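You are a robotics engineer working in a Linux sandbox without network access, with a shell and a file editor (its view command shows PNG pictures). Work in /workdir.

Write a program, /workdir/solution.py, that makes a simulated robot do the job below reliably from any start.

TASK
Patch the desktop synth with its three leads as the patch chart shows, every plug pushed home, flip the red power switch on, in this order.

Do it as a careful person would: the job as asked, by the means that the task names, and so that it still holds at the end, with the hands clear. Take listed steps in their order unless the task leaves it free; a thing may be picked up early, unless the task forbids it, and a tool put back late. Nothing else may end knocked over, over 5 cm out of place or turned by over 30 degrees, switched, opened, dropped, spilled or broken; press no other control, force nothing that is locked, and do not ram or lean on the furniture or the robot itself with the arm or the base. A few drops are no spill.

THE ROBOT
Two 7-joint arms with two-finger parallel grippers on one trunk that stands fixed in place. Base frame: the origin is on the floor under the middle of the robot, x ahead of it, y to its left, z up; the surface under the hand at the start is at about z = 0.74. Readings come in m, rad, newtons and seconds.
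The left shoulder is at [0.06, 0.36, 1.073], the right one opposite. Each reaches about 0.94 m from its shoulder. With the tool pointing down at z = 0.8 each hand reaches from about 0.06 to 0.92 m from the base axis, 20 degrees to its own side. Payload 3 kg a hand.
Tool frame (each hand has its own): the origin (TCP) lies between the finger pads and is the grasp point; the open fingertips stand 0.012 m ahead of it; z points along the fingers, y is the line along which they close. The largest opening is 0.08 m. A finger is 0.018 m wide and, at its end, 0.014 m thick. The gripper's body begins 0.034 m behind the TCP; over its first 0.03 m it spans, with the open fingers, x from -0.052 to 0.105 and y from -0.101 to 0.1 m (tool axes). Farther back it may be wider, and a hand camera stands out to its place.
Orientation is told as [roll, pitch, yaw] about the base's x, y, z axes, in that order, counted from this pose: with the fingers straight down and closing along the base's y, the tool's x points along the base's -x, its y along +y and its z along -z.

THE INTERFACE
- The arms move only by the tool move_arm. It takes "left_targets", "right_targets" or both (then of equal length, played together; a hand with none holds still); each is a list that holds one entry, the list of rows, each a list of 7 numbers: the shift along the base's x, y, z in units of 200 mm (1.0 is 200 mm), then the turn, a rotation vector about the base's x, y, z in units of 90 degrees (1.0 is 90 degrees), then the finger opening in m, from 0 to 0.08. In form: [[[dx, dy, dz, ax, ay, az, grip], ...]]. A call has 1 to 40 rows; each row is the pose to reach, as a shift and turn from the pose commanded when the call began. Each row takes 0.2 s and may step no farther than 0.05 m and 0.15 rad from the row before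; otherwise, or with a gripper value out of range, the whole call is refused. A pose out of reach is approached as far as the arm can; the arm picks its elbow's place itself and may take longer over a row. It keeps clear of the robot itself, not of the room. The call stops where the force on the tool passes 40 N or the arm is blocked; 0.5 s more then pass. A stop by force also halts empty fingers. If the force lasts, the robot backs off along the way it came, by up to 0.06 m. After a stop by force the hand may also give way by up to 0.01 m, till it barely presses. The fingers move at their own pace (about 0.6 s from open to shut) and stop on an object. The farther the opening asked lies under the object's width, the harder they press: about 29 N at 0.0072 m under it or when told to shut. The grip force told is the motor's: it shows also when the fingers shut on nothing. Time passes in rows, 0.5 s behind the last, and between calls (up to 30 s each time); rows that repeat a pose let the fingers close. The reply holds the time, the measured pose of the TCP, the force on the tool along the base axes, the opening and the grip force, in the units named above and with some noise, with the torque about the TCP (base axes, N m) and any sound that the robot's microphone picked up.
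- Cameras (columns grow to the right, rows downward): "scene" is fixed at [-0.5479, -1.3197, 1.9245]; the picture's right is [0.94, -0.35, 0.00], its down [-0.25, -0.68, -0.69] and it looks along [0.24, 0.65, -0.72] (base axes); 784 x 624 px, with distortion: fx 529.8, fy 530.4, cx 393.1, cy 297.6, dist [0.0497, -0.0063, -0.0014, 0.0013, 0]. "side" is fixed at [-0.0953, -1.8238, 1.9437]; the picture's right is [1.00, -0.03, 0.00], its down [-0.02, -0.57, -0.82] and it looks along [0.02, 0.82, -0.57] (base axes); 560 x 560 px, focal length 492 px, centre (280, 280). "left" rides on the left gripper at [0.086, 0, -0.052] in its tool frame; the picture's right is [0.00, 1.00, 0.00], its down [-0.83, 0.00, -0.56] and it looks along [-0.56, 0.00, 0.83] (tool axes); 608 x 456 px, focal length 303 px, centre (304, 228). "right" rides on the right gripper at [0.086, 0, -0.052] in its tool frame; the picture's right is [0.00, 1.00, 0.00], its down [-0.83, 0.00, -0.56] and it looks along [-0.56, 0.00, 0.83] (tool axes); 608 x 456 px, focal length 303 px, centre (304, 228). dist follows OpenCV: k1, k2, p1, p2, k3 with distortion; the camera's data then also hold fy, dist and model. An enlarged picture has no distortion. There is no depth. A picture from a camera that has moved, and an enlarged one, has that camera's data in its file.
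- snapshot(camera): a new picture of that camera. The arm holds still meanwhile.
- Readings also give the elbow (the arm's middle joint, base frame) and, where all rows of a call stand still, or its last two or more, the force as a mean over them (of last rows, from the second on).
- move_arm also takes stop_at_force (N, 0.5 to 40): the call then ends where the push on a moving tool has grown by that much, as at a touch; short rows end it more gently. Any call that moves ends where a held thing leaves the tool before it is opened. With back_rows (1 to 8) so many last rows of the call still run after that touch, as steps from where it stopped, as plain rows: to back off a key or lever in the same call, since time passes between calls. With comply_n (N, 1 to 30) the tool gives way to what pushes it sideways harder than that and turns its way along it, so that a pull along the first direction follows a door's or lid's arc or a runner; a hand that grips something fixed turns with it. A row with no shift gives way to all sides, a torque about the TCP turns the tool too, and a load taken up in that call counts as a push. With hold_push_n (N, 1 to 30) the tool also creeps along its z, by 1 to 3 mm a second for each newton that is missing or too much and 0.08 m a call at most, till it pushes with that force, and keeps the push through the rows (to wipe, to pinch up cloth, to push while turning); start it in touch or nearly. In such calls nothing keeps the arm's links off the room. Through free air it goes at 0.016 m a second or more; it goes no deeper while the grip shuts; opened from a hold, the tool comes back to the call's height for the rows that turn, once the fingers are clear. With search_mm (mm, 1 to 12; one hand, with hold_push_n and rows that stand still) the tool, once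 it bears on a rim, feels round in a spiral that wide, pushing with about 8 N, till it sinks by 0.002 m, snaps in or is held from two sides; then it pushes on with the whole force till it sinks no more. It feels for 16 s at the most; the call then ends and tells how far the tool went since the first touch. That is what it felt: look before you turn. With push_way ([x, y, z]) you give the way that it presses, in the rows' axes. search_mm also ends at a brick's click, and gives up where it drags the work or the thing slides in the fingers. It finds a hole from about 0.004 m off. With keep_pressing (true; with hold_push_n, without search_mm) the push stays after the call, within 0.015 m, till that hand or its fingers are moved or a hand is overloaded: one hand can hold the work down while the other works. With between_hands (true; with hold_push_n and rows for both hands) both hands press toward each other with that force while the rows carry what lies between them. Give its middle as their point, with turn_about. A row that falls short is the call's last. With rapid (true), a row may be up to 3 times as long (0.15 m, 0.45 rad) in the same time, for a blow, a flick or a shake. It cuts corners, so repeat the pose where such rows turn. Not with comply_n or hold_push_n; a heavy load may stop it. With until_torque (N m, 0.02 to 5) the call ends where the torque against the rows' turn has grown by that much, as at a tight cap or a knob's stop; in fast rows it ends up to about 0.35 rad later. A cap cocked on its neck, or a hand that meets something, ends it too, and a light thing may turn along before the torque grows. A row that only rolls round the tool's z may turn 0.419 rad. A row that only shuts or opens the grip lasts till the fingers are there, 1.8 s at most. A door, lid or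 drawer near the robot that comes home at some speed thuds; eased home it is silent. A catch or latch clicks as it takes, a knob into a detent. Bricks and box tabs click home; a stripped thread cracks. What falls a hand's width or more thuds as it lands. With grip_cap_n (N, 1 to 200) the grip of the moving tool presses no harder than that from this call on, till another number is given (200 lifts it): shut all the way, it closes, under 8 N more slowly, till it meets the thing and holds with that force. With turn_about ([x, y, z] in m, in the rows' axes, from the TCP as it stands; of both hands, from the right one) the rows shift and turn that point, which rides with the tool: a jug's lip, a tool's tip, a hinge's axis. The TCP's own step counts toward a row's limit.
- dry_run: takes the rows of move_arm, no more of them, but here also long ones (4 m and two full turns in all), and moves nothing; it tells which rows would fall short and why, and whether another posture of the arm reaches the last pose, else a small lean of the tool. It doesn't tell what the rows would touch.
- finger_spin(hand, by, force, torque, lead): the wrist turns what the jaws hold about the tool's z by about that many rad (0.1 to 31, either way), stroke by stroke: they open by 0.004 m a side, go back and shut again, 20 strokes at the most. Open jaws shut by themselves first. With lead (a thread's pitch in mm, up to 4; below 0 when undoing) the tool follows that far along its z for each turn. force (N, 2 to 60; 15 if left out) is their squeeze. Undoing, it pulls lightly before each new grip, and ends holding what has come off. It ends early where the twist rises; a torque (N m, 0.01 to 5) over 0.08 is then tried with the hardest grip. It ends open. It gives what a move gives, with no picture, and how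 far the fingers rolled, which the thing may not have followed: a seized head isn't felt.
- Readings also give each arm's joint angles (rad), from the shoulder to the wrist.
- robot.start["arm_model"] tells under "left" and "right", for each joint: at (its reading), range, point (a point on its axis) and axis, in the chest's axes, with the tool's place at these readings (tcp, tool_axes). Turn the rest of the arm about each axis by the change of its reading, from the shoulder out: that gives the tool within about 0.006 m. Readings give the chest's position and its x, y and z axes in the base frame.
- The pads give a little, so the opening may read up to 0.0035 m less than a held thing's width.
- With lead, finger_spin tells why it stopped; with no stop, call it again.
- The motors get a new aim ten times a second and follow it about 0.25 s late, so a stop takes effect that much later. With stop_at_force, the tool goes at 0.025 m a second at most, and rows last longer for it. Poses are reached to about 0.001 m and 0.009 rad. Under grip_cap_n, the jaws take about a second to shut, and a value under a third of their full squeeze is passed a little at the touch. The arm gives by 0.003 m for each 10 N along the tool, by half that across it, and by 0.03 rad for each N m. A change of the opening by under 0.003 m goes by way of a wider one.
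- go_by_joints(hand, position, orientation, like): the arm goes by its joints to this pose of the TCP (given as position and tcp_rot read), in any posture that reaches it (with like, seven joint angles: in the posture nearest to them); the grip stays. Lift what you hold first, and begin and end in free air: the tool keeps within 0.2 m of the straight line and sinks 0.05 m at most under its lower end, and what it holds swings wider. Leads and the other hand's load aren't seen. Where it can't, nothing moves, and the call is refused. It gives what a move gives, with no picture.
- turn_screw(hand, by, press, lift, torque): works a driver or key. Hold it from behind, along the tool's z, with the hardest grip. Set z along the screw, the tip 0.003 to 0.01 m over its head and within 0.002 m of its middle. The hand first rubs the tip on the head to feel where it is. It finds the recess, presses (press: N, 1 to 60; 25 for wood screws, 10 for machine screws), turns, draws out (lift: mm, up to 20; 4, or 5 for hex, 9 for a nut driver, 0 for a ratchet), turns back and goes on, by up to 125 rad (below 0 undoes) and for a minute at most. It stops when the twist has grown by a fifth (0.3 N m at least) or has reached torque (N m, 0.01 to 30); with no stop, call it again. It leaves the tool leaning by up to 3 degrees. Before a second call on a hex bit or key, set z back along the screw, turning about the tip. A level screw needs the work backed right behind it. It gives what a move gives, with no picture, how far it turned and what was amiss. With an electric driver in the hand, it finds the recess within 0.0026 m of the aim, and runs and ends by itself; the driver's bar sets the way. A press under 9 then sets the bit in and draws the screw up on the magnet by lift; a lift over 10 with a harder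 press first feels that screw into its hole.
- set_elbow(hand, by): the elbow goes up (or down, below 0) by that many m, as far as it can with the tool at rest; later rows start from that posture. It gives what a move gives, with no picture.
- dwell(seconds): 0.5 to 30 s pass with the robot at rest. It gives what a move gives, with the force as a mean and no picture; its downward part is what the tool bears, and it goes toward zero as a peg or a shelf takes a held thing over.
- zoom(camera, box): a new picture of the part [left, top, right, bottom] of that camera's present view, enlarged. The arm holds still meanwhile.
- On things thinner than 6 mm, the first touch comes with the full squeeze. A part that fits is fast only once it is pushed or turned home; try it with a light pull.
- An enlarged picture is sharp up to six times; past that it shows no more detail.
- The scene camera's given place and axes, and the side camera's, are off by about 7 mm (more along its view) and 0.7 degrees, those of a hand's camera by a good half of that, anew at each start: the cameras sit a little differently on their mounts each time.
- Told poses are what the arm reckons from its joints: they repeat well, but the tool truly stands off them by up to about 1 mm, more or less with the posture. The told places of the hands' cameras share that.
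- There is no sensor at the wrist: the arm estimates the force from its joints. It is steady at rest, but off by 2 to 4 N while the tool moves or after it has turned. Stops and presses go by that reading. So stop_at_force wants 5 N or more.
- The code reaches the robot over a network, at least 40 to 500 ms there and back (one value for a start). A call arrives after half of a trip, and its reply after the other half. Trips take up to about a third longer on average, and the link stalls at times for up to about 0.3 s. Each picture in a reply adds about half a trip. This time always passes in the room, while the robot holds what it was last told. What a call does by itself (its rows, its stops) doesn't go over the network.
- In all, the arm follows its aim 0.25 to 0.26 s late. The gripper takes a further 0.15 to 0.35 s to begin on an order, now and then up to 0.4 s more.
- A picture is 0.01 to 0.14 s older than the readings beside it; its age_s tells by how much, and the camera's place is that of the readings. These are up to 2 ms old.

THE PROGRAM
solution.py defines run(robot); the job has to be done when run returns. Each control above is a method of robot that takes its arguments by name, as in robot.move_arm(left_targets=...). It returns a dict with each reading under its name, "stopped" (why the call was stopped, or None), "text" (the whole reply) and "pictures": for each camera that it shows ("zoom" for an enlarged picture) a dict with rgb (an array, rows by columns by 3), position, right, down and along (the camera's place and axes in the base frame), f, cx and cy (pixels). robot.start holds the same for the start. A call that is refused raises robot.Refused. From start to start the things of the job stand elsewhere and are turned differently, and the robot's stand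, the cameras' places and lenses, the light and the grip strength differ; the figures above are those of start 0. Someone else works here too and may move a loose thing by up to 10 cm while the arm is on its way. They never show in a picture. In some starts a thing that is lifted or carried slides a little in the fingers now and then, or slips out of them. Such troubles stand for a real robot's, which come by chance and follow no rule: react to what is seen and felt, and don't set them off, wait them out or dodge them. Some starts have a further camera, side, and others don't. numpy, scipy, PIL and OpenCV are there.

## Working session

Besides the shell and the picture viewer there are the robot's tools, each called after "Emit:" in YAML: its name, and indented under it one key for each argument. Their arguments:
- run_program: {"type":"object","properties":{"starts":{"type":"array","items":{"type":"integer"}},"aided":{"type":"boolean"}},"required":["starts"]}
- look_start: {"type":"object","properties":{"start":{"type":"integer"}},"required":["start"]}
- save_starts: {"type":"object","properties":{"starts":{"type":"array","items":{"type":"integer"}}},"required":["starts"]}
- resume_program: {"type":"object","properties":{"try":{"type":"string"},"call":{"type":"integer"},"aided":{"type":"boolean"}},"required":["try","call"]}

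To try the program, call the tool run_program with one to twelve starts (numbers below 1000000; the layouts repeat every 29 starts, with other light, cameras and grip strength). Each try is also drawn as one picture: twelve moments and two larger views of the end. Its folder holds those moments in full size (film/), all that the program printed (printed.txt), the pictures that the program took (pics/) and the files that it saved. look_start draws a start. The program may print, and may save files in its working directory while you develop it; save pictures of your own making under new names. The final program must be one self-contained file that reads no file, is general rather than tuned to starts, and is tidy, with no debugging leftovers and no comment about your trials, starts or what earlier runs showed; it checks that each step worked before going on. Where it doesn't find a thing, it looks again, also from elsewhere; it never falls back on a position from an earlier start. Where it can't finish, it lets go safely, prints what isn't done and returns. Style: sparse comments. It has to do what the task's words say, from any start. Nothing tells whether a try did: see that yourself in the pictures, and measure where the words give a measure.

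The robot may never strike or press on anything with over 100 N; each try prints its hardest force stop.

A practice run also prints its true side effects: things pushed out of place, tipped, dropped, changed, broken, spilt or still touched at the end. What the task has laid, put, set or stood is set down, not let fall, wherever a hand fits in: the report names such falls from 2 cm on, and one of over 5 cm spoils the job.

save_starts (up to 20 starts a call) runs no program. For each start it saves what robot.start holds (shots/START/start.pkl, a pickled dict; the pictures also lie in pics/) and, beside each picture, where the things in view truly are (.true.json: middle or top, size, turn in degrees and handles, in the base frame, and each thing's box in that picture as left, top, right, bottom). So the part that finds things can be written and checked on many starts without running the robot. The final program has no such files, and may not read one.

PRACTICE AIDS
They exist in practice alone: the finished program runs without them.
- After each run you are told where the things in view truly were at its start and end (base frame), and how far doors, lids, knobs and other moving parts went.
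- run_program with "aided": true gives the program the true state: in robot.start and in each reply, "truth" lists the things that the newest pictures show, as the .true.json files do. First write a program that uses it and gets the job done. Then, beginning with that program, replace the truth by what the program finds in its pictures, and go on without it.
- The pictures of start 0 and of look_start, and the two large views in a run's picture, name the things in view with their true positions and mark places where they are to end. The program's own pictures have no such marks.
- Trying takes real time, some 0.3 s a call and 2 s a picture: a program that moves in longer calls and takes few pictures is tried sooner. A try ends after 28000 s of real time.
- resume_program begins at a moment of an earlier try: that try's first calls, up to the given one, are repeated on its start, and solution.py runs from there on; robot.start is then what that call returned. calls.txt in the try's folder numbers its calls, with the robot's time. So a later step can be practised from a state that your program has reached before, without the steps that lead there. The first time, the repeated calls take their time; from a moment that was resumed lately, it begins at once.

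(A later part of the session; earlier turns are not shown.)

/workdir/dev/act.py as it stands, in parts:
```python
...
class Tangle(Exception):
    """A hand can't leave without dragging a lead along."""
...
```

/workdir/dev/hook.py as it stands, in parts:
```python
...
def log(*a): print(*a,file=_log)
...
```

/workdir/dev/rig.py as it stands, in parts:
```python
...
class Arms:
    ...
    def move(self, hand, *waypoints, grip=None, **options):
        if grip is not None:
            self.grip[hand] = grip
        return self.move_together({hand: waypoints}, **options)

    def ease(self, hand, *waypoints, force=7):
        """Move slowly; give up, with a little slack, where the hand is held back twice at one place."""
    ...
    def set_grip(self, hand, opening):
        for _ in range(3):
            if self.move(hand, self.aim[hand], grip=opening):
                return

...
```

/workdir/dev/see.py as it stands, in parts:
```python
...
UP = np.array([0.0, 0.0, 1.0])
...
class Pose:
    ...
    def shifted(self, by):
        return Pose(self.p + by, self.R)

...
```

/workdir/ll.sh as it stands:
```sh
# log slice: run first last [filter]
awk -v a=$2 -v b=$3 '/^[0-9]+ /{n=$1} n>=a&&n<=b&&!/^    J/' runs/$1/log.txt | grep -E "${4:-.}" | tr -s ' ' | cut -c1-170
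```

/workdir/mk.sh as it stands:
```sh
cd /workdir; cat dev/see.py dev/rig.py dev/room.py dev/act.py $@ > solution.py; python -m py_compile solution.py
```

```bash
cd /workdir && sed -n 400,773p dev/act.py; cat dev/hook.py dev/r.py dev/resume.py
```

```text
            self.let_go(hand)
            raise Setback("the hand met something")

    def pick(self, grasp, lead, then):
        arms, hand = self.arms, grasp.hand
        self.straddle(grasp, lead, then)
        arms.set_grip(hand, 0.0)
        if grasp.is_plug and arms.width(hand) > grasp.thickness + 0.0005:
            arms.set_grip(hand, arms.width(hand) + 0.006)
            arms.set_grip(hand, 0.0)
        self.held = grasp, lead.colour
        self.check_hold()

    def aim_again(self, grasp, lead, view):
        """The grasp's pose corrected by a last look from close by."""
        rod = grasp.rod
        found = (find_plugs if grasp.is_plug else find_cable)(view, lead.colour)
        found = [new for new in found if np.linalg.norm(new.centre - rod.centre) < 0.018 and abs(new.axis @ rod.axis) > 0.8]
        if not found:
            if view.sample(view.mask(lead.colour), rod.at(np.linspace(-0.012, 0.012, 9))).mean() < 0.4:
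                raise Setback(f"the {lead.colour} lead has moved")
            return grasp.pose
        new = min(found, key=lambda new: np.linalg.norm(new.centre - rod.centre))
        if not grasp.is_plug:
            across = np.cross(UP, new.axis)
            return grasp.pose.shifted(across * ((new.centre - rod.centre) @ across))
        # The two lines of sight meet above the bench if the plug lies on a cable.
        far, near = [(eye.pose.p - seen.centre) / (eye.pose.p - seen.centre)[2] for eye, seen in ((lead.view, rod), (view, new))]
        rise = np.clip((new.centre - rod.centre) @ (far - near) / ((far - near) @ (far - near) + 0.05), 0, 0.02)
        spot = new.centre + near * rise + grasp.along * rod.axis
        return grasp.pose_at(spot, yaw_of(grasp.pose)).shifted(UP * max(0, rise - 0.005))

    def check_hold(self):
        grasp, colour = self.held
        if self.arms.width(grasp.hand) < grasp.thickness - 0.004:
            self.let_go(grasp.hand)
            raise Setback(f"the {colour} lead isn't in the fingers")

    def check_haul(self, arrived):
        self.check_hold()
        if not arrived:
            raise Setback("the lead is caught")

    def let_go(self, hand):
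        """Open and rise a little; the fingers then part wide, as a springy cable can wedge between them."""
        self.held = None
        self.arms.set_grip(hand, max(0.028, self.arms.grip[hand]))
        self.arms.move(hand, self.arms.aim[hand].shifted(UP * 0.014), step=0.005)
        self.arms.set_grip(hand, max(0.04, self.arms.grip[hand]))
        self.withdraw(hand)

    def withdraw(self, hand):
        """Lift the empty hand; a cable that is hooked over a finger is slackened and shaken off."""
        arms, low = self.arms, self.arms.aim[hand]
        slack = self.synth.R[:, 0] * np.clip(-0.1 - self.synth.to_local(low.p)[0], 0, 0.06)
        for aside in (0.025, -0.025, 0.05, -0.05):
            if arms.ease(hand, eased(hand, self.above(arms.aim[hand]))) or not arms.snagged:
                return
            loose = self.above(low, 0.05).shifted(slack)
            arms.ease(hand, loose, loose.shifted(aside * low.R[:, 1]))
        raise Tangle(f"a cable is hooked on the {hand} hand")

    def fetch(self, lead, plugs, jack):
        """Drag a lead to where one of these plugs can be taken properly."""
        options = []
        for focus in [[plug] for plug in lead.plugs] or [[]]:
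            grasp = self.best_grasp(self.any_grasps(self.handles(lead), focus), lead)
            if grasp:
                found = plugs and not self.anchor(lead.colour) and self.open_place(grasp, lead, plugs, jack)
                cost, goal = found or (1, self.resting_place(grasp, lead.colour, grasp.pose))
                options.append((cost + 0.1 * grasp.cost, grasp, goal))
        if not options:
            self.comb(lead)
            return
        _, grasp, goal = min(options, key=lambda option: option[0])
        self.pick(grasp, lead, self.way_to(goal, grasp.pose) + [goal])
        self.put_down(goal)

    def comb(self, lead):
        """Draw a seated lead out from the panel, letting its cable slide between the fingers."""
        rods = [rod for rod in lead.cable if self.synth.to_local(rod.centre)[0] < -0.06]
        grasp = self.best_grasp(self.any_grasps(rods, []), lead)
        if grasp is None:
            raise Setback(f"the {lead.colour} lead can't be got at")
        root = self.synth.to_base(JACKS.get(self.anchor(lead.colour), UP) * [0, 1, 0])
        outward = unit(np.mean([rod.centre for rod in lead.plugs or rods], axis=0) - 0.25 * self.synth.R[:, 0] - root)
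        goal = grasp.pose_at(root + 0.27 * outward, yaw_of(grasp.pose)).shifted(0.0015 * UP)
        self.straddle(grasp, lead, [goal])
        self.arms.set_grip(grasp.hand, CABLE + 0.003)
        self.arms.move(grasp.hand, self.arms.aim[grasp.hand].shifted(0.0015 * UP), goal, step=0.004, stop_at_force=8)
        self.let_go(grasp.hand)

    def open_place(self, grasp, lead, plugs, jack):
        """The nearest pose of this grasp that leaves the lead with room around it, after its cost; or None."""
        relief, crowd = self.relief.widened(0.025), self.crowd(lead.colour)
        nearest, pivot = lead.plug_of(grasp.rod), grasp.pose.p
        plug = nearest if nearest in plugs else plugs[0]
        points = np.array([rod.centre for rod in lead.plugs + lead.cable] + [plug.tip]) - pivot
        lag = 0.4 * np.linalg.norm(plug.centre - grasp.rod.centre)
        shifts = np.array([[x, y, 0] for x in np.arange(-0.4, 0.2, 0.02) for y in np.arange(-0.5, 0.5, 0.02)])
        apart, close = lead.parting(nearest)
        if close:
            shifts = shifts[shifts @ apart > 0.035 + 0.7 * np.linalg.norm(nearest.centre - grasp.rod.centre)]
        options = []
        for angle in np.radians([0, 20, -20, 40, -40] if grasp.is_plug else [0]):
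            moved = pivot + shifts[:, None] + points @ turn(UP * angle).T
            free = ((relief.height(moved) == 0).all(1) & (moved[..., 0].min(1) > 0.33) & (pivot[0] + shifts[:, 0] > 0.4 + lag)
                    & (self.synth.to_local(moved)[..., 0].max(1) < -0.02) & (np.linalg.norm(shifts, axis=1) > 0.03))
            crossing = np.clip((0.05 * turn(UP * angle) @ nearest.axis - shifts) @ apart + 0.02, 0, 0.06)
            crowding = sum(share * crowd[relief.cells(moved - (1 - share) * shifts[:, None])].mean(1) for share in (1, 0.7, 0.4))
            costs = np.linalg.norm(shifts, axis=1) + 0.06 * abs(angle) + 2 * crossing + 0.6 * crowding
            options += [(cost, angle, shift) for cost, shift in zip(costs[free], shifts[free])]
        for cost, angle, shift in sorted(options, key=lambda option: option[0]):
            goal = grasp.pose_at(pivot + shift + lag * unit(shift), yaw_of(grasp.pose) + angle)
            moved = Plug(pivot + shift + turn(UP * angle) @ (plug.centre - pivot), turn(UP * angle) @ plug.axis)
            if plug is not nearest:
                # The far plug follows a sideways pull only by half.
                moved = Plug(plug.centre + shift - apart * np.clip(shift @ apart / 2, 0, 0.08), plug.axis)
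            if self.is_free(self.relief, grasp.hand, goal) and any(
                    self.is_free(relief, later.hand, later.pose) and 0.53 < stretch(later.hand, later.pose) < 0.96
                    and twist(later.hand, later.pose) < 0.85 for later in self.plug_grasps([moved], jack, [0], [0.015])):
                return cost, goal
        return None

    @staticmethod
    def is_free(relief, hand, pose):
        return reaches(hand, pose) and min(relief.clearance(pose, 0.025)) > -0.001

    def crowd(self, colour):
        """A map of where the other leads lie."""
        marks = np.zeros(self.relief.heights.shape, np.uint8)
        for other in set(COLOURS) - {colour}:
            marks[self.relief.cells(self.spots_of(other))] = 1
        return cv2.dilate(marks, disc(8))

    def resting_place(self, grasp, colour, start):
        """A pose of this grasp on a clear part of the bench, with the plug turned toward the panel if possible."""
        anchor, crowd = self.anchor(colour), self.crowd(colour)
        here = self.synth.to_local(start.p)[1]
        middle, side = (JACKS[anchor][1], self.roomy_side(anchor)) if anchor else (np.clip(here, -0.15, 0.15), 0)
        options = []
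        for back, aside, share in itertools.product((0.12, 0.15, 0.18), (-0.12, -0.09, -0.06, 0.06, 0.09, 0.12),
                                                    (1, 0.5, 0) if grasp.is_plug else (0,)):
            wanted = heading(self.synth.R[:, 0]) + 4 * aside * abs(side)
            yaw = yaw_of(start) + share * (wanted - heading(direction(yaw_of(start) - grasp.skew)))
            pose = grasp.pose_at(self.synth.to_base([-back - 0.04 * (1 - share), middle + aside, 0]), yaw)
            crowding = crowd[self.relief.cells(Rod(pose.p, direction(yaw - grasp.skew)).at(np.linspace(-0.03, 0.06, 10)))].mean()
            cost = abs(middle + aside - here) + back + 0.3 * crowding - 1.2 * aside * side + (aside * side < 0) - 0.2 * share
            options.append((cost + 2 * (not self.is_free(self.relief, grasp.hand, pose)) + 9 * (abs(yaw) > 2.8), pose))
        return min(options, key=lambda option: option[0])[1]

    def way_to(self, goal, start):
        """Just above the leads: first back from the synth, then across."""
        start, inward = self.above(start, 0.11 if set(self.plugged) & set(INPUTS) else 0.055), self.synth.R[:, 0]
        return [start, start.shifted(inward * min(0, (goal.p - start.p) @ inward)), self.above(goal, start.p[2] - BENCH)]

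    def put_down(self, goal=None):
        if self.held is None:
            return
        arms, hand = self.arms, self.held[0].hand
        if goal is None:
            goal = self.resting_place(*self.held, arms.aim[hand])
            self.misses.append((hand, goal))
        arms.ease(hand, *self.way_to(goal, arms.aim[hand]))
        goal = arms.aim[hand].shifted(UP * (goal.p[2] + 0.002 - arms.aim[hand].p[2]))
        if arms.move(hand, goal.shifted(0.016 * UP), **GENTLY):
            arms.move(hand, goal, **CREEP)
        self.let_go(hand)

    # Plugging in

    def bring(self, grasp, jack, lead):
        outward, approach = self.route(grasp, jack, lead)
        self.pick(grasp, lead, outward + approach + [self.facing(JACKS[jack] + [-0.025, 0, 0.008], lean=grasp.lean)])
        for waypoint in outward:
            self.check_haul(self.arms.ease(grasp.hand, waypoint))
        self.check_haul(self.arms.move(grasp.hand, *approach, step=0.01, angle=0.1, settle=2))

    def route(self, grasp, jack, lead):
        """The way from the bench to the air before a jack: the part on which the lead may catch, and the rest."""
        hand, start, goal = grasp.hand, grasp.pose, JACKS[jack][1]
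        x, y, _ = self.synth.to_local(start.p)
        inward = self.synth.R[:, 0]
        arrival = self.facing([-0.1, goal, 0.15])
        if self.anchor(lead.colour):
            back = start.shifted(inward * np.clip(-0.09 - x, -0.04, 0))
            return [back.shifted(UP * 0.02), eased(hand, self.above(back, 0.14)), arrival], [arrival]
        lifted = self.above(start, 0.055)
        back = eased(hand, lifted.shifted(inward * min(-0.01, -0.13 - x) + 0.018 * UP))
        landing = self.landing(jack, lead.side_of(grasp.rod))
        crossing = any(min(y, landing) < JACKS[other][1] < max(y, landing) for other in self.plugged)
        # Over other leads the free end has to hang clear.
        height = HANG_HEIGHT if crossing else 0.16
        over = [within_reach(hand, self.facing([-0.14, across, height], lean=CARRY_LEAN)) for across in (y, landing)]
        return [lifted, back, *over], [within_reach(hand, self.facing([-0.11, landing, min(height, 0.25)])), arrival]

    def landing(self, jack, side):
        """From where along the panel to come to a jack, so that the free end stays behind to its side."""
        for offset in (0.06, 0.04, 0.02) if self.plugged else (0.09,):
            place = JACKS[jack][1] + side * offset
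            free_end = self.synth.to_base([[x, place + side * 0.09, 0] for x in np.arange(-0.18, -0.03, 0.02)])
            if side == self.roomy_side(jack) and not self.relief.height(free_end).any():
                return place
        return JACKS[jack][1]

    def measure(self, hand, jack, colour, guess):
        """The plug near `guess`, as the other hand's camera sees it from the side."""
        watcher = OTHER[hand]
        theirs, count = track_synth(self.arms.look(watcher), self.synth, 0.006, self.plugged)
        plug, score = fit_held_plug(self.arms.look_closely(watcher, guess.at(0.01), 0.06), colour, guess)
        disagreement = self.synth.to_base(JACKS[jack]) - theirs.to_base(JACKS[jack])
        if score < 0.9 or np.linalg.norm(disagreement) > 0.004:
            return None
        return Plug(plug.centre + UP * disagreement[2], plug.axis)

    def watch_pose(self, hand, jack):
        """Where the other hand watches a jack from, and how far above the jack it then looks."""
        side = -SIDE[hand]
        for lift in np.arange(0.02, 0.16, 0.01):
            pose = self.facing(JACKS[jack] + [-0.09, 0.19 * side, 0.075 + lift], -side * np.pi / 2)
            if min(self.relief.clearance(pose, 0.08)) > 0.012:
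                break
        return within_reach(OTHER[hand], pose), lift

    def confirm_synth(self, hand):
        """Make sure, with a plug in hand, that the synth still stands where it did."""
        arms, watcher, before = self.arms, OTHER[hand], self.synth
        view = arms.look(hand)
        landmarks = [sees_plug(view, self.synth, *plug) for plug in self.plugged.items()]
        if (any(landmarks) or sees_switch(view, self.synth, 0.012)) and self.follow_synth(view, 0.012):
            return
        side = SIDE[watcher]
        arms.move(watcher, within_reach(watcher, self.facing([-0.1, 0.34 * side, 0.36], -side, 0.4)), grip=0.08, settle=2)
        view = arms.look(watcher)
        if sees_switch(view, self.synth, 0.006):
            return
        if not self.locate_synth([view]):
            raise Setback("the synth isn't in sight")
        self.relief = Relief(self.views, self.synth, self.plugged)
        if np.dot(gap(before, self.synth), [1, 0.15]) > 0.012:
            raise Setback("the synth has moved")

    def insert(self, grasp, jack, colour):
        arms, hand, watcher = self.arms, grasp.hand, OTHER[grasp.hand]
        self.confirm_synth(hand)
        watch, lift = self.watch_pose(hand, jack)
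        arms.prepare(watcher, [self.above(watch), watch], gain=0.3)
        arms.move(watcher, self.above(watch), grip=0.08)
        for aside in (0, 0.002, -0.002):
            hold = self.facing(JACKS[jack] + [-0.08, 0, 0.009 + lift], lean=grasp.lean)
            self.check_haul(arms.move_together({hand: [hold], watcher: [watch]}, settle=3, **GENTLY))
            self.follow_synth(arms.look(hand), 0.006)
            pose = arms.pose(hand)
            axis = pose.R @ [-np.cos(grasp.lean), 0, np.sin(grasp.lean)]
            plug = self.measure(hand, jack, colour, Plug(pose.p + GRIP_BACK * axis - 0.007 * UP, axis))
            if plug is None:
                continue
            mouth = self.mouth_pose(pose, plug, jack).shifted(aside * self.synth.R[:, 1])
            if self.enter(hand, jack, mouth):
                self.plugged[jack] = colour
                self.push(hand, jack, mouth.shifted(PIN * self.synth.R[:, 0]))
                return
        raise Setback(f"the {colour} plug doesn't go into {jack}")

    def mouth_pose(self, pose, plug, jack):
        """The hand's pose that sets the pin's tip squarely at the jack's mouth."""
        inward = self.synth.R[:, 0]
        relief = Relief(self.views, self.synth, set(self.plugged) - {jack})
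        for depth, roll in itertools.product((PIN - 0.008, PIN / 2), np.radians([0, 12, -12, 22, -22])):
            axes = turn(inward * roll) @ turn(np.cross(plug.axis, inward)) @ pose.R
            mouth = Pose(self.synth.to_base(JACKS[jack]) - axes @ pose.to_local(plug.tip), axes)
            if relief.clearance(mouth.shifted(depth * inward), 2 * BARREL_RADIUS)[0] > 0:
                return mouth
        raise Setback(f"no room for the hand at {jack}")

    def enter(self, hand, jack, mouth):
        arms, inward = self.arms, self.synth.R[:, 0]
        before = self.synth.to_base(JACKS[jack])
        self.check_haul(arms.move(hand, mouth.shifted(-0.008 * inward), settle=3, **GENTLY))
        arms.move(hand, mouth.shifted(-0.006 * inward), mouth.shifted(0.013 * inward), **CREEP)
        self.check_hold()
        self.follow_synth(arms.look(OTHER[hand]), 0.015)
        if (arms.pose(hand).p - mouth.p + before - self.synth.to_base(JACKS[jack])) @ inward > 0.007:
            return True
        self.check_haul(arms.move(hand, mouth.shifted(-0.012 * inward), step=0.005))
        return False

    def push(self, hand, jack, home):
        """Push a little farther each time, as the arm gives, till the plug snaps in; then leave it."""
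        arms, inward = self.arms, self.synth.R[:, 0]
        arms.heard, self.gaps[jack] = "", PIN / 4
        self.pushes[jack] += 1
        self.snapped.discard(jack)
        for _ in range(2):
            if arms.move(hand, home.shifted(-0.004 * inward), step=0.002, stop_at_force=10):
                break
            # A fresh grip lets a binding plug line itself up.
            arms.set_grip(hand, 0.018)
            arms.set_grip(hand, 0.0)
        for beyond in (0.0045, 0.007, 0.0095):
            arms.move(hand, home.shifted(beyond * inward), step=0.002, stop_at_force=16, settle=1)
            if "snap" in arms.heard:
                self.snapped.add(jack)
                self.gaps[jack] = 0
                break
        arms.move(hand, arms.pose(hand))
        self.held = None
        arms.set_grip(hand, 0.021)
        arms.ease(hand, arms.aim[hand].shifted(0.04 * UP - 0.014 * inward))
        self.withdraw(hand)

    def press_home(self, jack):
        """Take hold of a plug that stands out of its jack and push it in."""
        self.check_plugs()
        if jack not in self.plugged or self.is_home(jack):
            return
        plug, inward = seated_plug(self.synth, jack, self.gaps[jack]), self.synth.R[:, 0]
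        mouth = self.mouth_pose(hand_pose(plug.at(-GRIP_BACK) + 0.007 * UP, heading(inward), LEAN), plug, jack)
        hold = mouth.shifted((PIN - self.gaps[jack]) * inward)
        hand = min(SIDE, key=lambda hand: stretch(hand, hold))
        self.clear_hands()
        self.fly(hand, self.above(hold.shifted(-0.02 * inward), 0.17), 0.021, [hold])
        self.lower(hand, hold.shifted(0.025 * UP), settle=2)
        self.lower(hand, hold)
        self.arms.set_grip(hand, 0.0)
        self.push(hand, jack, mouth.shifted(PIN * inward))
        if not self.is_home(jack):
            raise Setback(f"the plug doesn't go home in {jack}")

    # Switching on

    def switch_on(self):
        """Press the far end of the rocker with shut fingers; the lamp behind it shows whether that worked."""
        arms = self.arms
        self.survey()
        hand = min(SIDE, key=lambda hand: stretch(hand, self.over_switch(0)))
        self.fly(hand, self.over_switch(0.1), 0.08, [self.over_switch(0)], settle=3)
        if self.check_lamp(hand):
            return
        arms.set_grip(hand, 0.0)
        self.lower(hand, self.over_switch(0.04), settle=3)
        arms.heard = ""
        for height in np.arange(0.019, 0.008, -0.0015):
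            if not arms.move(hand, self.over_switch(height), **CREEP) or "click" in arms.heard:
                break
        arms.move(hand, self.over_switch(0.05), step=0.01)
        arms.move(hand, self.over_switch(0.1), grip=0.08, settle=3)
        if not self.check_lamp(hand):
            raise Setback("the lamp stays dark")

    def over_switch(self, height):
        return self.facing(SWITCH + [0.012, 0, height], lean=0.4)

    def check_lamp(self, hand):
        view = self.arms.look_closely(hand, self.synth.to_base((SWITCH + LAMP) / 2), 0.06)
        if not sees_switch(view, self.synth, 0.006):
            raise Setback("the synth has moved")
        self.powered = lamp_is_lit(view, self.synth)
        return self.powered


def run(robot):
    job = Job(robot)
    try:
        try:
            job.work()
        except (Setback, robot.Refused) as problem:
            print("Stopped:", problem)
            job.put_down()
        job.clear_hands()
    except Tangle as problem:
        print("Stopped:", problem)
    if job.undone():
        print("Not done:", ", ".join(job.undone()))


# ---- development hooks
import pickle as _pk, sys as _sys, traceback as _tb
np.set_printoptions(precision=1,suppress=True,linewidth=220)
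_log=open('log.txt','w',buffering=1)
def log(*a): print(*a,file=_log)
def _who():
    f=_sys._getframe(2); out=[]
    while f and len(out)<2:
        if f.f_code.co_name not in('move','move_together','call','look','look_closely','run','_run','<module>','main','set_grip','check_haul','ease','lower','w','<listcomp>','attempt','work','_run_code','_run_module_as_main'): out.append(f.f_code.co_name)
        f=f.f_back
    return '<'.join(out)
class _Spy:
    def __init__(s,r): s._r=r; s.start=r.start; s.Refused=r.Refused; s.n=0; s.last=r.start; s.truth=r.start.get('truth'); s.seen={}; s.job=None
    def __getattr__(s,name):
        def call(**kw):
            s.n+=1
            try: r=getattr(s._r,name)(**kw)
            except Exception as e: log('#',s.n,name,'REFUSED',e); raise
            s.truth=r.get('truth')
            if name in('snapshot','zoom'):
                P=list(r['pictures'].values())[0]; h=kw['camera']; J=s.job
                _pk.dump(dict(pic=P,hand=h,mount=J.arms.mount.get(h),synth=J.synth and (J.synth.p,J.synth.R),plugged=dict(J.plugged),who=_who(),reply={'truth':s.truth},last={k:v for k,v in s.last.items() if k not in('pictures','truth')}),open(f'p{s.n:03d}.pkl','wb'))
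                log(s.n,name,h,_who())
            elif 't' in r:
                s.last=r
                for h in [h for h in SIDE if h+'_targets' in kw or kw.get('hand')==h] or SIDE:
                    log(s.n,'t%.0f'%r['t'],_who(),h[0],np.array(r[h+'_position'])*1000,np.degrees(r[h+'_tcp_rot']),'F',r[h+'_ft_force'],'w%.1f'%(r[h+'_width']*1000))
                    log('    J',r[h+'_joint angles'])
                ex=[l[:150] for l in r['text'].split('\n') if not l.startswith(('left_','right_','chest','t:','left joints allow','right joints allow','head pan','stops so far','hardest press'))]
                if ex: log('#',s.n,_who(),'!!',ex)
            else: log(s.n,name,r['text'])
            for k in [c+' synth plug' for c in COLOURS]+['desktop synth']:
                v=[(t['centre'],(t['yaw']+270)%360-180,t['tilt']-90) for t in s.truth or [] if t['name']==k]
                if v and not all(x in s.seen.get(k,[]) for x in v): log('    T',k[:7],v); s.seen[k]=v
            return r
        return call
def _f(x):
    if isinstance(x,Grasp): return 'G(%s %s skew%.0f lean%.0f op%.0f c%.1f)'%(x.hand,_f(x.rod),np.degrees(x.skew),np.degrees(x.lean),x.opening*1000,x.cost)
    S=SPY.job.synth
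    if isinstance(x,Rod): a=x.axis@S.R; return '%s%s%.0f/%.0f'%(type(x).__name__[0],(S.to_local(x.centre)*1000).round().astype(int).tolist(),np.degrees(heading(a)),np.degrees(np.arcsin(a[2])))
    if isinstance(x,Lead): return '%s %s cable%d'%(x.colour,[_f(p) for p in x.plugs],len(x.cable))
    if isinstance(x,Pose): return '%s%.0f'%((S.to_local(x.p)*1000).round().astype(int).tolist(),np.degrees(yaw_of(x)-heading(S.R[:,0])))
    if isinstance(x,float): return '%.4f'%x
    if isinstance(x,tuple): return ' '.join(map(_f,x))
    return str(x)
def _wrap(o,n):
    g=getattr(o,n) if o else globals()[n]
    def w(*a,**k):
        r=g(*a,**k)
        if r is None and n in('pinch','stray_lead'): return r
        log('#',SPY.n,'t%.0f'%SPY.last['t'],n,*[x for x in a if isinstance(x,str)],'->',_f(r)); return r
    setattr(o,n,w) if o else globals().__setitem__(n,w)
for _n in ('inspect','best_grasp','open_place','resting_place','landing','enter','pinch','stray_lead'): _wrap(Job,_n)
for _n in ('fit_held_plug','standing_out'): _wrap(None,_n)
def _si(self,m): Exception.__init__(self,m); log('#',SPY.n,'SETBACK',m,_who())
Setback.__init__=_si
_init=Job.__init__
def _i(self,robot): _init(self,robot); robot.job=self
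Job.__init__=_i
_run=run
def run(robot):
    global SPY
    SPY=_Spy(robot)
    try: _run(SPY)
    except Exception: log('#',_tb.format_exc()); raise
RUN,START,UPTO='009_start3',3,205
def FIRST(J):
    e=J.arms.ease
    def ease(h,*w,**k):
        r=e(h,*w,**k); J.arms.look('left'); J.arms.look('right'); return r
    J.arms.ease=ease
    J.arms.move('right',hand_pose([0.5,-0.28,0.95],1.57,0.5),grip=0.08)
    J.arms.look('left'); J.arms.look('right')
    J.withdraw('left')
    J.arms.ease=e

# ---- resume hook: RUN, START, UPTO, FIRST are set before
def run(robot):
    global SPY
    import glob,types
    st=_pk.load(open(f'/workdir/shots/{START%29}/start.pkl','rb'))
    SPY=_Spy(robot); SPY.start={**st,**{k:v for k,v in robot.start.items() if k!='pictures'}}; SPY.last=SPY.start; SPY.n=UPTO
    def study(J):
        J.chart=dict(yellow=('OSC OUT','FILTER IN'),green=('LFO OUT','FILTER CUTOFF'),purple=('FILTER OUT','AMP IN'))
        for f in sorted(glob.glob(f'/workdir/runs/{RUN}/p[0-9]*.pkl')):
            if int(f[-7:-4])>UPTO: break
            d=_pk.load(open(f,'rb')); J.arms.mount[d['hand']]=d['mount']
            if d['synth']: J.synth=Pose(*d['synth']); J.plugged=d['plugged']
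        J.snapped=set(J.plugged); J.gaps=dict.fromkeys(J.plugged,0)
        FIRST(J)
    Job.study_chart=study; Job.calibrate=lambda s,h:None
    try: _run(SPY)
    except Exception: log('#',_tb.format_exc()); raise
```

```bash
cd /workdir && ls runs | tail -30 && sh ll.sh 015_start155 172 218 && ls runs/015_start155 | head -20
```

```text
009_start2
009_start3
009_start4
009_start5
009_start9
010_start3
011_start3
012_start12
012_start13
012_start3
012_start6
012_start7
012_start8
012_start9
013_start31
013_start33
013_start36
013_start37
013_start38
013_start41
013_start42
014_start36
015_start121
015_start155
015_start185
015_start217
015_start239
015_start264
015_start58
015_start88
172 t427 push<insert r [738.6 -78.9 861.2] [ -0.1 -17.4 4.4] F [-1.0, -3.1, 0.9] w20.7
173 t432 withdraw<push r [738.4 -79.4 960. ] [ -0.1 -17.4 4.4] F [3.1, -0.7, 0.0] w20.7
174 t433 clear_hands<survey l [675.5 106.9 959.6] [ -0.2 -30.2 -85.4] F [0.3, 0.9, 0.0] w79.8
175 t437 clear_hands<survey l [ 563.2 220. 1120.1] [ 0.1 10. -0.2] F [-4.5, 2.8, -3.5] w79.8
175 t437 clear_hands<survey r [ 563.5 -220.2 1119.9] [ 0. 10.1 0. ] F [1.4, 1.6, 1.4] w80.0
176 snapshot left survey<patch
177 snapshot right survey<patch
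178 zoom left inspect<stray_lead
# 178 t437 inspect yellow -> yellow ['P[-166, 221, 6]79/-0'] cable21
179 zoom right inspect<patch
# 179 t437 inspect purple -> purple ['P[-205, -291, 7]-93/0'] cable23
# 179 t437 best_grasp -> G(left P[-205, -291, 7]-93/0 skew30 lean30 op42 c1.6)
180 t444 fly<straddle l [ 592.6 -279. 930.5] [ -0.1 -30. -58.6] F [-1.1, 0.6, 0.0] w41.9
180 t444 fly<straddle r [ 419.9 -549.9 1100. ] [0. 0. 0.1] F [2.8, 0.0, 1.2] w80.0
181 t449 straddle<pick l [ 592. -279. 831.1] [ -0.1 -30.2 -58.5] F [0.5, 0.0, 0.4] w41.9
182 zoom left straddle<pick
183 t453 straddle<pick l [ 591.6 -278.9 771.7] [ -0.2 -30.2 -58.5] F [-0.9, -0.8, 0.8] w41.9
184 t456 straddle<pick l [ 591.9 -278.7 755.9] [ -0.1 -30.2 -58.5] F [0.0, 0.4, 0.7] w41.9
185 t458 pick<bring l [ 591.7 -278.8 756.3] [ -0.4 -29.9 -58.4] F [-0.4, 0.7, 1.9] w12.4
186 t460 bring<patch l [ 592.1 -278.9 775.3] [ -0.4 -29.9 -58.4] F [-0.2, -0.5, -0.3] w12.4
187 t465 bring<patch l [ 592. -279.1 880. ] [ -0.4 -29.9 -58.4] F [0.5, -0.2, 0.3] w12.4
188 t474 bring<patch l [644.5 -87.2 886.5] [ -0.4 -29.9 -17.1] F [-3.6, 1.2, -0.2] w12.4
189 t479 bring<patch l [672.4 13.1 889.9] [ -0.2 -30. 4.4] F [-0.3, -0.8, -1.4] w12.4
190 t480 bring<patch l [672.4 13.2 889.7] [ -0.2 -30. 4.3] F [-0.3, -0.7, -1.9] w12.4
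191 snapshot left confirm_synth<insert
192 t485 insert<patch r [ 697.3 -175.2 960. ] [ 0.1 -30.1 94.4] F [2.4, 0.7, 2.1] w80.0
193 t489 insert<patch l [692.9 15.3 842.9] [ -0.2 -30. 4.9] F [-0.8, 0.9, 1.1] w12.4
193 t489 insert<patch r [ 697.9 -174.9 908.5] [ 0.1 -30.1 94.4] F [-2.1, 0.9, -1.2] w80.0
194 snapshot left insert<patch
195 snapshot right measure<insert
196 zoom right measure<insert
# 196 t489 fit_held_plug purple -> P[-63, 5, 95]0/1 1.1935172
197 t493 enter<insert l [701.1 15.7 823.1] [ 0.2 -29.1 4.7] F [-0.6, -0.3, 0.0] w12.4
198 t497 enter<insert l [721.1 17.8 823.8] [ -0.3 -28.4 4.5] F [-1.9, -3.1, -0.7] w12.2
199 snapshot right enter<insert
# 199 t497 enter left AMP IN -> True
200 t500 push<insert l [730.6 17.9 822.8] [ -0.1 -28.2 4.5] F [-0.4, -1.7, 0.5] w12.2
# 200 push<insert !! ["stopped in row 7 (left hand): the force on the tool changed by as much as was asked; the commanded pose now lies on the row's line, as far along as
201 t502 push<insert l [730.6 19.1 822.5] [ -0.3 -28.7 4.6] F [0.1, -0.1, 0.5] w18.2
202 t503 push<insert l [730.8 18.7 823.7] [ -0.4 -28.7 4.7] F [0.8, -1.2, 1.8] w12.2
203 t505 push<insert l [730.9 18.4 823.3] [ -0.4 -28.7 4.9] F [0.1, -0.4, 1.0] w12.2
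# 203 push<insert !! ["stopped in row 3 (left hand): the force on the tool changed by as much as was asked; the commanded pose now lies on the row's line, as far along as
204 t506 push<insert l [730.9 18.4 823.2] [ -0.4 -28.7 4.9] F [-0.4, 0.3, -0.4] w18.2
205 t508 push<insert l [730.9 18.3 823.3] [ -0.4 -28.7 4.9] F [-0.2, -0.3, 0.0] w12.4
206 t510 push<insert l [739.9 18.2 823. ] [ 0.1 -28.5 4.7] F [-11.4, 1.1, -0.2] w12.4
207 t511 push<insert l [741.3 18.5 823.3] [ 0.1 -28.5 4.6] F [-12.4, -0.5, 2.6] w12.4
# 207 push<insert !! ['heard: snap']
208 t512 push<insert l [741.3 18.6 823.5] [ 0. -28.4 4.6] F [-1.4, -2.5, 0.7] w12.4
209 t514 push<insert l [741.4 18.7 823.5] [ 0. -28.5 4.6] F [0.5, -0.4, 1.1] w21.4
210 t516 push<insert l [727.4 17.9 863.4] [ 0. -28.4 4.5] F [1.0, -0.7, -1.0] w21.4
211 t521 withdraw<push l [727. 17.4 960.3] [ 0. -28.5 4.5] F [-0.9, 0.7, -0.3] w21.4
212 t523 clear_hands<survey r [ 698. -175.2 960.1] [ 0.1 -30.1 94.4] F [0.2, -1.0, 1.0] w80.0
213 t527 clear_hands<survey l [ 562.5 220. 1120.2] [0.1 9.8 0.2] F [-2.0, 1.1, -1.6] w79.8
213 t527 clear_hands<survey r [ 562.7 -220.6 1119.8] [ 0. 9.9 -0.1] F [-0.1, -2.1, -1.7] w80.0
214 snapshot left survey<patch
215 snapshot right survey<patch
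216 zoom left inspect<patch
# 216 t527 inspect yellow -> yellow ['P[-167, 221, 6]80/-0'] cable23
# 216 t527 best_grasp -> G(right P[-167, 221, 6]80/-0 skew0 lean30 op28 c0.0)
217 t533 fly<straddle l [ 420.8 550. 1100. ] [ 0. 0.2 -0.2] F [-1.7, 2.3, -0.5] w79.8
217 t533 fly<straddle r [587.8 212.5 930.2] [ -0.4 -30.1 84.5] F [1.4, -1.6, 0.0] w28.1
218 t538 straddle<pick r [588.1 213.2 830.5] [ -0.4 -30.1 84.5] F [-1.9, 0.8, 0.4] w28.1
calls.txt
film
film.png
log.txt
p002.pkl
p003.pkl
p005.pkl
p007.pkl
p009.pkl
p012.pkl
p014.pkl
p016.pkl
p019.pkl
p022.pkl
p023.pkl
p024.pkl
p027.pkl
p036.pkl
p040.pkl
p041.pkl
```

```bash
cd /workdir && cat sh.py dev/lib.py; sed -n 170,200p runs/015_start155/calls.txt | cut -c1-200
```

```text
import pickle,sys,cv2,numpy as np
# usage: sh.py out cols scale files...
out,cols,sc=sys.argv[1],int(sys.argv[2]),float(sys.argv[3])
import os
if os.path.exists("v/"+out+".png"): os.remove("v/"+out+".png")
ims=[]
for f in sys.argv[4:]:
    im=pickle.load(open(f,'rb'))['pic']['rgb'][:,:,::-1] if f.endswith('pkl') else cv2.imread(f)
    if im.shape[:2]==(456,608): im=im[::-1,::-1]
    im=cv2.resize(im,(int(608*sc),int(456*sc)),interpolation=cv2.INTER_AREA if sc<1 else cv2.INTER_CUBIC)
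    cv2.putText(im,f.split('/')[-1][:-4],(3,14),0,0.5,(0,255,255),1)
    ims.append(im)
while len(ims)%cols: ims.append(ims[0]*0)
cv2.imwrite('v/'+out+'.png',np.vstack([np.hstack(ims[i:i+cols]) for i in range(0,len(ims),cols)]))
import pickle,glob,time,os
for _f in ('see','rig','room','act'):
    if os.path.exists(f'/workdir/dev/{_f}.py'): exec(compile(open(f'/workdir/dev/{_f}.py').read(),f'/workdir/dev/{_f}.py','exec'))
np.set_printoptions(precision=1,suppress=True,linewidth=200)
def L(f,h=None,m=None):
    d=pickle.load(open(f,'rb')); v=View(d['pic'],h or d['hand'],m if m is not None else d.get('mount',np.zeros(6))); v.truth=d['reply'].get('truth'); v.last=d['last']; v.d=d; return v
def tplugs(truth,col):
    out=[]
    for t in truth or []:
        if t['name']==col+' synth plug':
            d=direction(np.radians(t['yaw']+90),np.radians(t['tilt']-90)); out.append(Plug(np.array(t['centre'])-0.009*d,d))
    return out
def plan_img(views,rel=None):
    g=bench_grid(0.002,0); ims=[v.sample(v.rgb,g) for v in views]
    im=ims[0] if len(ims)==1 else np.where(g[...,1:2]>0,ims[0],ims[1])
    im=np.ascontiguousarray(im[...,::-1].clip(0,255).astype(np.uint8))
    if rel is not None:
        for lo,c in((0.005,(255,255,0)),(0.05,(0,255,0)),(0.15,(255,0,255))):
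            cv2.drawContours(im,cv2.findContours((rel.heights>lo).astype(np.uint8),cv2.RETR_LIST,1)[0],-1,c,1)
    return im
170 422.5 s move_arm
171 424.2 s move_arm
172 426.8 s move_arm
173 431.6 s move_arm
174 433.1 s move_arm
175 436.7 s move_arm
176 437.0 s snapshot
177 437.5 s snapshot
178 438.2 s zoom
179 439.4 s zoom
180 443.5 s move_arm
181 448.8 s move_arm
182 449.1 s zoom
183 452.9 s move_arm
184 455.9 s move_arm
185 458.0 s move_arm
186 459.8 s move_arm
187 464.8 s move_arm
188 473.6 s move_arm
189 478.8 s move_arm
190 480.2 s move_arm
191 480.6 s snapshot
192 484.9 s move_arm
193 489.3 s move_arm
194 489.6 s snapshot
195 490.1 s snapshot
196 490.6 s zoom
197 493.4 s move_arm
198 497.2 s move_arm
199 497.4 s snapshot
200 500.2 s move_arm
```

```bash
cd /workdir && R=runs/015_start155; python sh.py a 3 0.9 $R/p177.pkl $R/p179.pkl $R/p182.pkl $R/p195.pkl $R/p215.pkl $R/p003.pkl; ls $R/film; cat $R/printed.txt
```

```text
00_0s.png
01_26s.png
02_48s.png
03_92s.png
04_122s.png
05_154s.png
06_202s.png
07_251s.png
08_314s.png
09_437s.png
10_542s.png
11_657s.png
```

View /workdir/v/a.png

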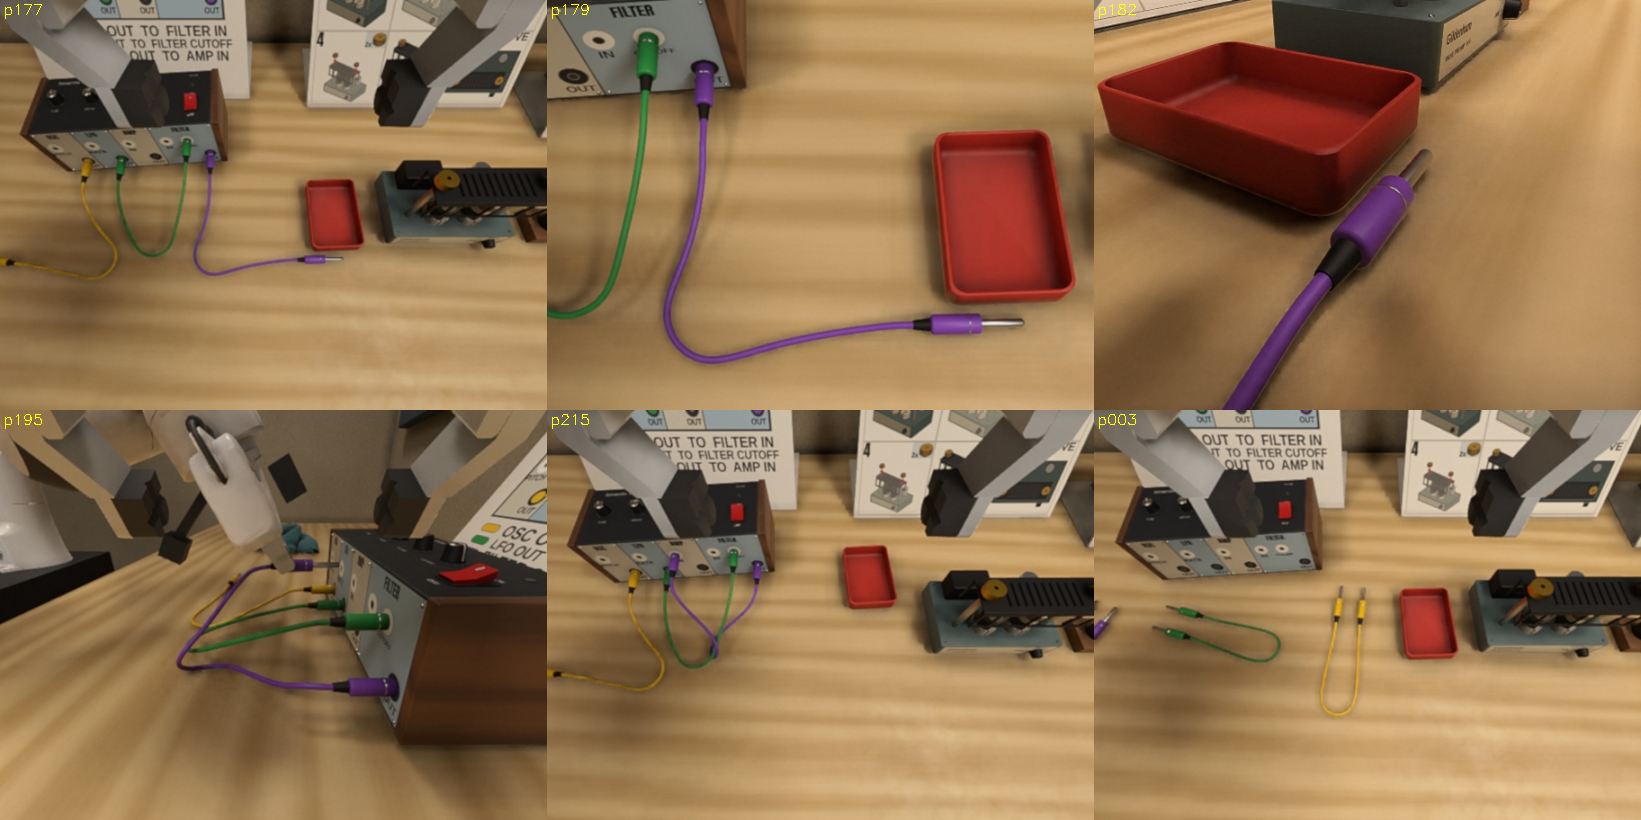

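```bash
cd /workdir && cat > dev/r.py <<'E'
RUN,START,UPTO='015_start155',155,184
def FIRST(J):
    A=J.arms
    def T(tag):
        r=SPY.snapshot(camera='left')
        log('#',tag,[(t['name'],t['centre'],t.get('yaw')) for t in r['truth'] if 'tray' in t['name'] or 'purple synth plug' in t['name']])
        r=SPY._r.snapshot(camera='scene')
        log('#',tag,[(t['name'],t['centre'],t.get('yaw')) for t in r['truth'] if 'tray' in t['name']])
    T('down')
    A.set_grip('left',0.0)
    T('shut')
    A.ease('left',A.aim['left'].shifted(0.02*UP))
    T('up')
    A.ease('left',A.aim['left'].shifted(0.1*UP))
    T('up2')
    raise Tangle('end')
E
sh mk.sh dev/hook.py dev/r.py dev/resume.py
```

```text
(no output)
```

Emit:
resume_program:
  try: "015_start155"
  call: 184
  aided: true

```text
start 155: the program ran to its end; ended at 468 s after 11 calls; force stops 0; side effects: scrap tray was pushed out of place; purple synth plug b is still touched; picture: runs/016_start155/film.png
truly, at the start (base frame, m): yellow synth lead middle [0.592, -0.181, 0.743]; yellow synth plug middle [0.711, -0.171, 0.747], turned -96.0 degrees; yellow synth plug middle [0.707, -0.213, 0.747], turned -95.0 degrees; green synth lead middle [0.643, -0.002, 0.743]; green synth plug middle [0.654, 0.116, 0.747], turned -16.0 degrees; green synth plug middle [0.695, 0.105, 0.747], turned -16.0 degrees; purple synth lead middle [0.564, 0.301, 0.743]; purple synth plug middle [0.681, 0.282, 0.747], turned -109.0 degrees; purple synth plug middle [0.667, 0.243, 0.747], turned -109.0 degrees; red power switch middle [0.824, -0.088, 0.856], turned to -14.0 degrees (shut -14.0, open 14.0); thumb nut middle [0.656, -0.437, 0.892], turned -90.0 degrees
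truly, at the end (base frame, m): yellow synth lead middle [0.614, 0.095, 0.75]; yellow synth plug middle [0.591, 0.232, 0.747], turned -6.0 degrees; yellow synth plug middle [0.759, 0.11, 0.774], turned -85.0 degrees; green synth lead middle [0.658, -0.025, 0.777]; purple synth lead middle [0.615, -0.162, 0.799]; purple synth plug middle [0.776, -0.108, 0.774], turned -86.0 degrees; purple synth plug middle [0.605, -0.3, 0.867], turned -149.0 degrees; red power switch middle [0.824, -0.088, 0.856], turned to -14.0 degrees (shut -14.0, open 14.0); thumb nut middle [0.656, -0.437, 0.892], turned -90.0 degrees; valve middle [0.656, -0.479, 0.828], turned -90.0 degrees; scrap tray middle [0.772, -0.311, 0.754], turned -88.0 degrees; valve guard middle [0.656, -0.505, 0.859], turned -90.0 degrees; valve preamp middle [0.68, -0.505, 0.817], turned -90.0 degrees; milky valve middle [0.656, -0.531, 0.828], turned -90.0 degrees; thumb nut middle [0.656, -0.573, 0.892], turned -90.0 degrees; preamp gain knob middle [0.613, -0.569, 0.764], turned to -140.0 degrees (shut -140.0, open 140.0)
truly, parts that move: red power switch turns from -14 (shut) to 14 (open) degrees: -14 at the start, -14 to -14 on the way, -14 at the end; desktop synth tune knob turns from -140 (shut) to 140 (open) degrees: -20 at the start, -20 to -20 on the way, -20 at the end; desktop synth speed knob turns from -140 (shut) to 140 (open) degrees: 40 at the start, 40 to 40 on the way, 40 at the end; desktop synth volume knob turns from -140 (shut) to 140 (open) degrees: -60 at the start, -60 to -60 on the way, -60 at the end; desktop synth cutoff knob turns from -140 (shut) to 140 (open) degrees: 75 at the start, 75 to 75 on the way, 75 at the end; preamp gain knob turns from -140 (shut) to 140 (open) degrees: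 -140 at the start, -140 to -140 on the way, -140 at the end
Stopped: end
Not done: the purple plug in AMP IN, the yellow plug in FILTER IN, the power switch
```

```bash
cd /workdir && cat runs/016_start155/log.txt | cut -c1-260; R=runs/016_start155; python sh.py a 2 1 $R/p*.pkl
```

```text
185 snapshot left T<FIRST
    T yellow  [([0.591, 0.232, 0.747], 84.0, 0), ([0.759, 0.11, 0.774], 5.0, 0)]
    T green s [([0.763, 0.05, 0.774], 5.0, 0), ([0.774, -0.077, 0.814], 4.0, 1)]
    T purple  [([0.776, -0.108, 0.774], 4.0, 0), ([0.593, -0.299, 0.747], -89.0, 0)]
# down [('purple synth plug', [0.776, -0.108, 0.774], -86.0), ('purple synth plug', [0.593, -0.299, 0.747], -179.0), ('scrap tray', [0.67, -0.325, 0.754], -88.0)]
# down [('scrap tray', [0.67, -0.325, 0.754], -88.0)]
186 t459 FIRST<study l [ 591.8 -278.8  756.2] [ -0.4 -29.9 -58.4] F [0.8, 1.1, 1.2] w12.2
    J [0.749, 1.216, 0.175, 1.157, -0.12, 0.269, -0.147]
    T purple  [([0.776, -0.108, 0.774], 4.0, 0), ([0.605, -0.3, 0.747], -59.0, 1)]
187 snapshot left T<FIRST
# shut [('purple synth plug', [0.776, -0.108, 0.774], -86.0), ('purple synth plug', [0.605, -0.3, 0.747], -149.0), ('scrap tray', [0.772, -0.311, 0.754], -88.0)]
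# shut [('scrap tray', [0.772, -0.311, 0.754], -88.0)]
188 t462 FIRST<study l [ 591.5 -278.6  775.6] [ -0.4 -29.9 -58.4] F [-0.2, 0.3, -0.1] w12.2
    J [0.744, 1.166, 0.176, 1.199, -0.12, 0.278, -0.141]
    T purple  [([0.776, -0.108, 0.774], 4.0, 0), ([0.605, -0.3, 0.766], -59.0, 1)]
189 snapshot left T<FIRST
# up [('purple synth plug', [0.776, -0.108, 0.774], -86.0), ('purple synth plug', [0.605, -0.3, 0.766], -149.0), ('scrap tray', [0.772, -0.311, 0.754], -88.0)]
# up [('scrap tray', [0.772, -0.311, 0.754], -88.0)]
190 t467 FIRST<study l [ 591.6 -278.8  875.2] [ -0.4 -29.9 -58.4] F [0.4, -2.0, -0.9] w12.2
    J [0.724, 0.953, 0.195, 1.318, -0.113, 0.372, -0.129]
    T purple  [([0.776, -0.108, 0.774], 4.0, 0), ([0.605, -0.3, 0.866], -59.0, 1)]
191 snapshot left T<FIRST
# up2 [('purple synth plug', [0.776, -0.108, 0.774], -86.0), ('purple synth plug', [0.605, -0.3, 0.866], -149.0), ('scrap tray', [0.772, -0.311, 0.754], -88.0)]
# up2 [('scrap tray', [0.772, -0.311, 0.754], -88.0)]
```

View /workdir/v/a.png

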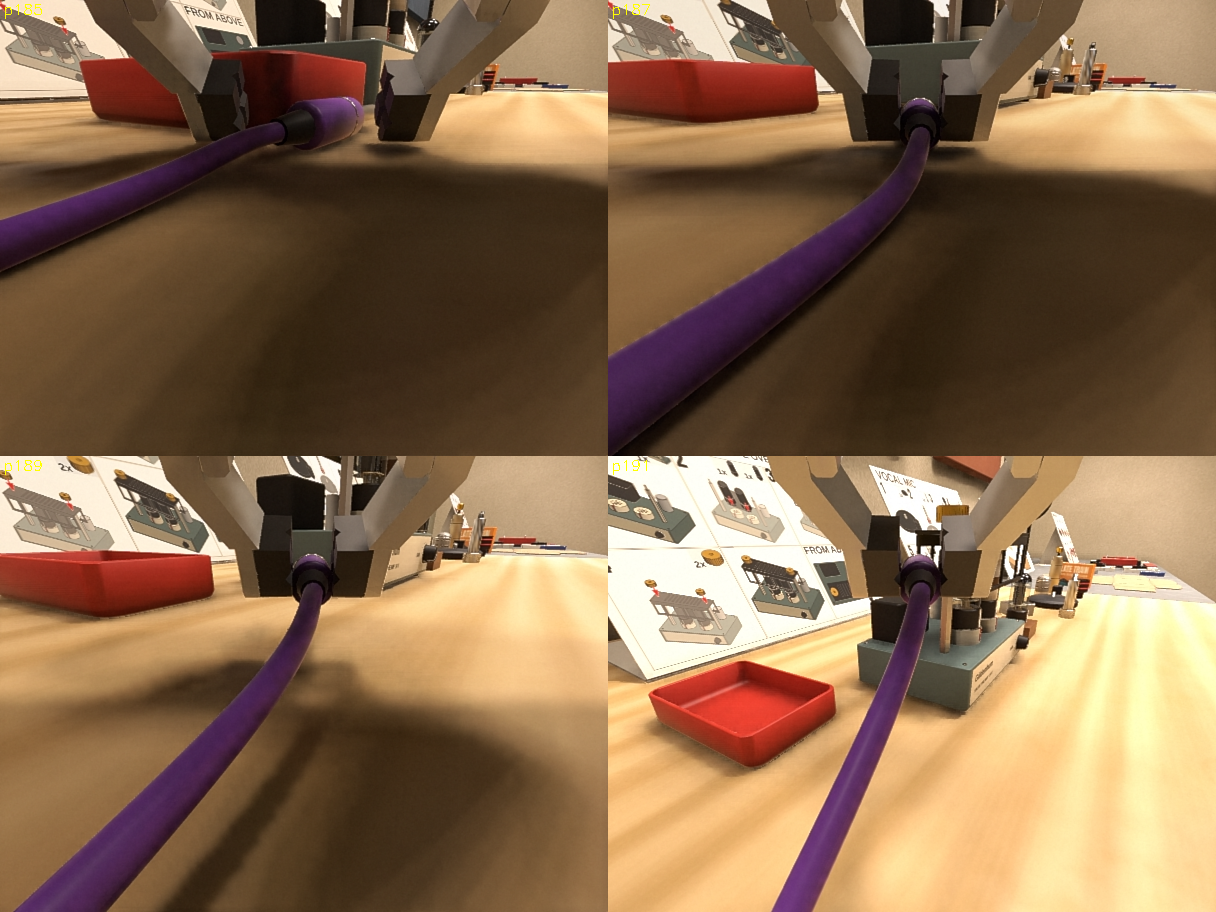

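```bash
cd /workdir && cat > dev/r.py <<'E'
RUN,START,UPTO='015_start155',155,184
def FIRST(J):
    A=J.arms
    def T(tag):
        r=SPY.snapshot(camera='left')
        log('#',tag,A.reply['left_grasp_force'],A.reply['t'],[(t['name'],t['centre'],t.get('yaw')) for t in r['truth'] if 'tray' in t['name'] or 'purple synth plug' in t['name']])
    T('down')
    A.move('left',A.aim['left'],grip=0.0,grip_cap_n=5)
    T('shut')
    A.move('left',A.aim['left'],grip=0.0)
    T('shut2')
    A.move('left',A.aim['left'],grip=0.0,grip_cap_n=200)
    T('shut3')
    A.ease('left',A.aim['left'].shifted(0.02*UP))
    T('up')
    raise Tangle('end')
E
sh mk.sh dev/hook.py dev/r.py dev/resume.py
```

```text
(no output)
```

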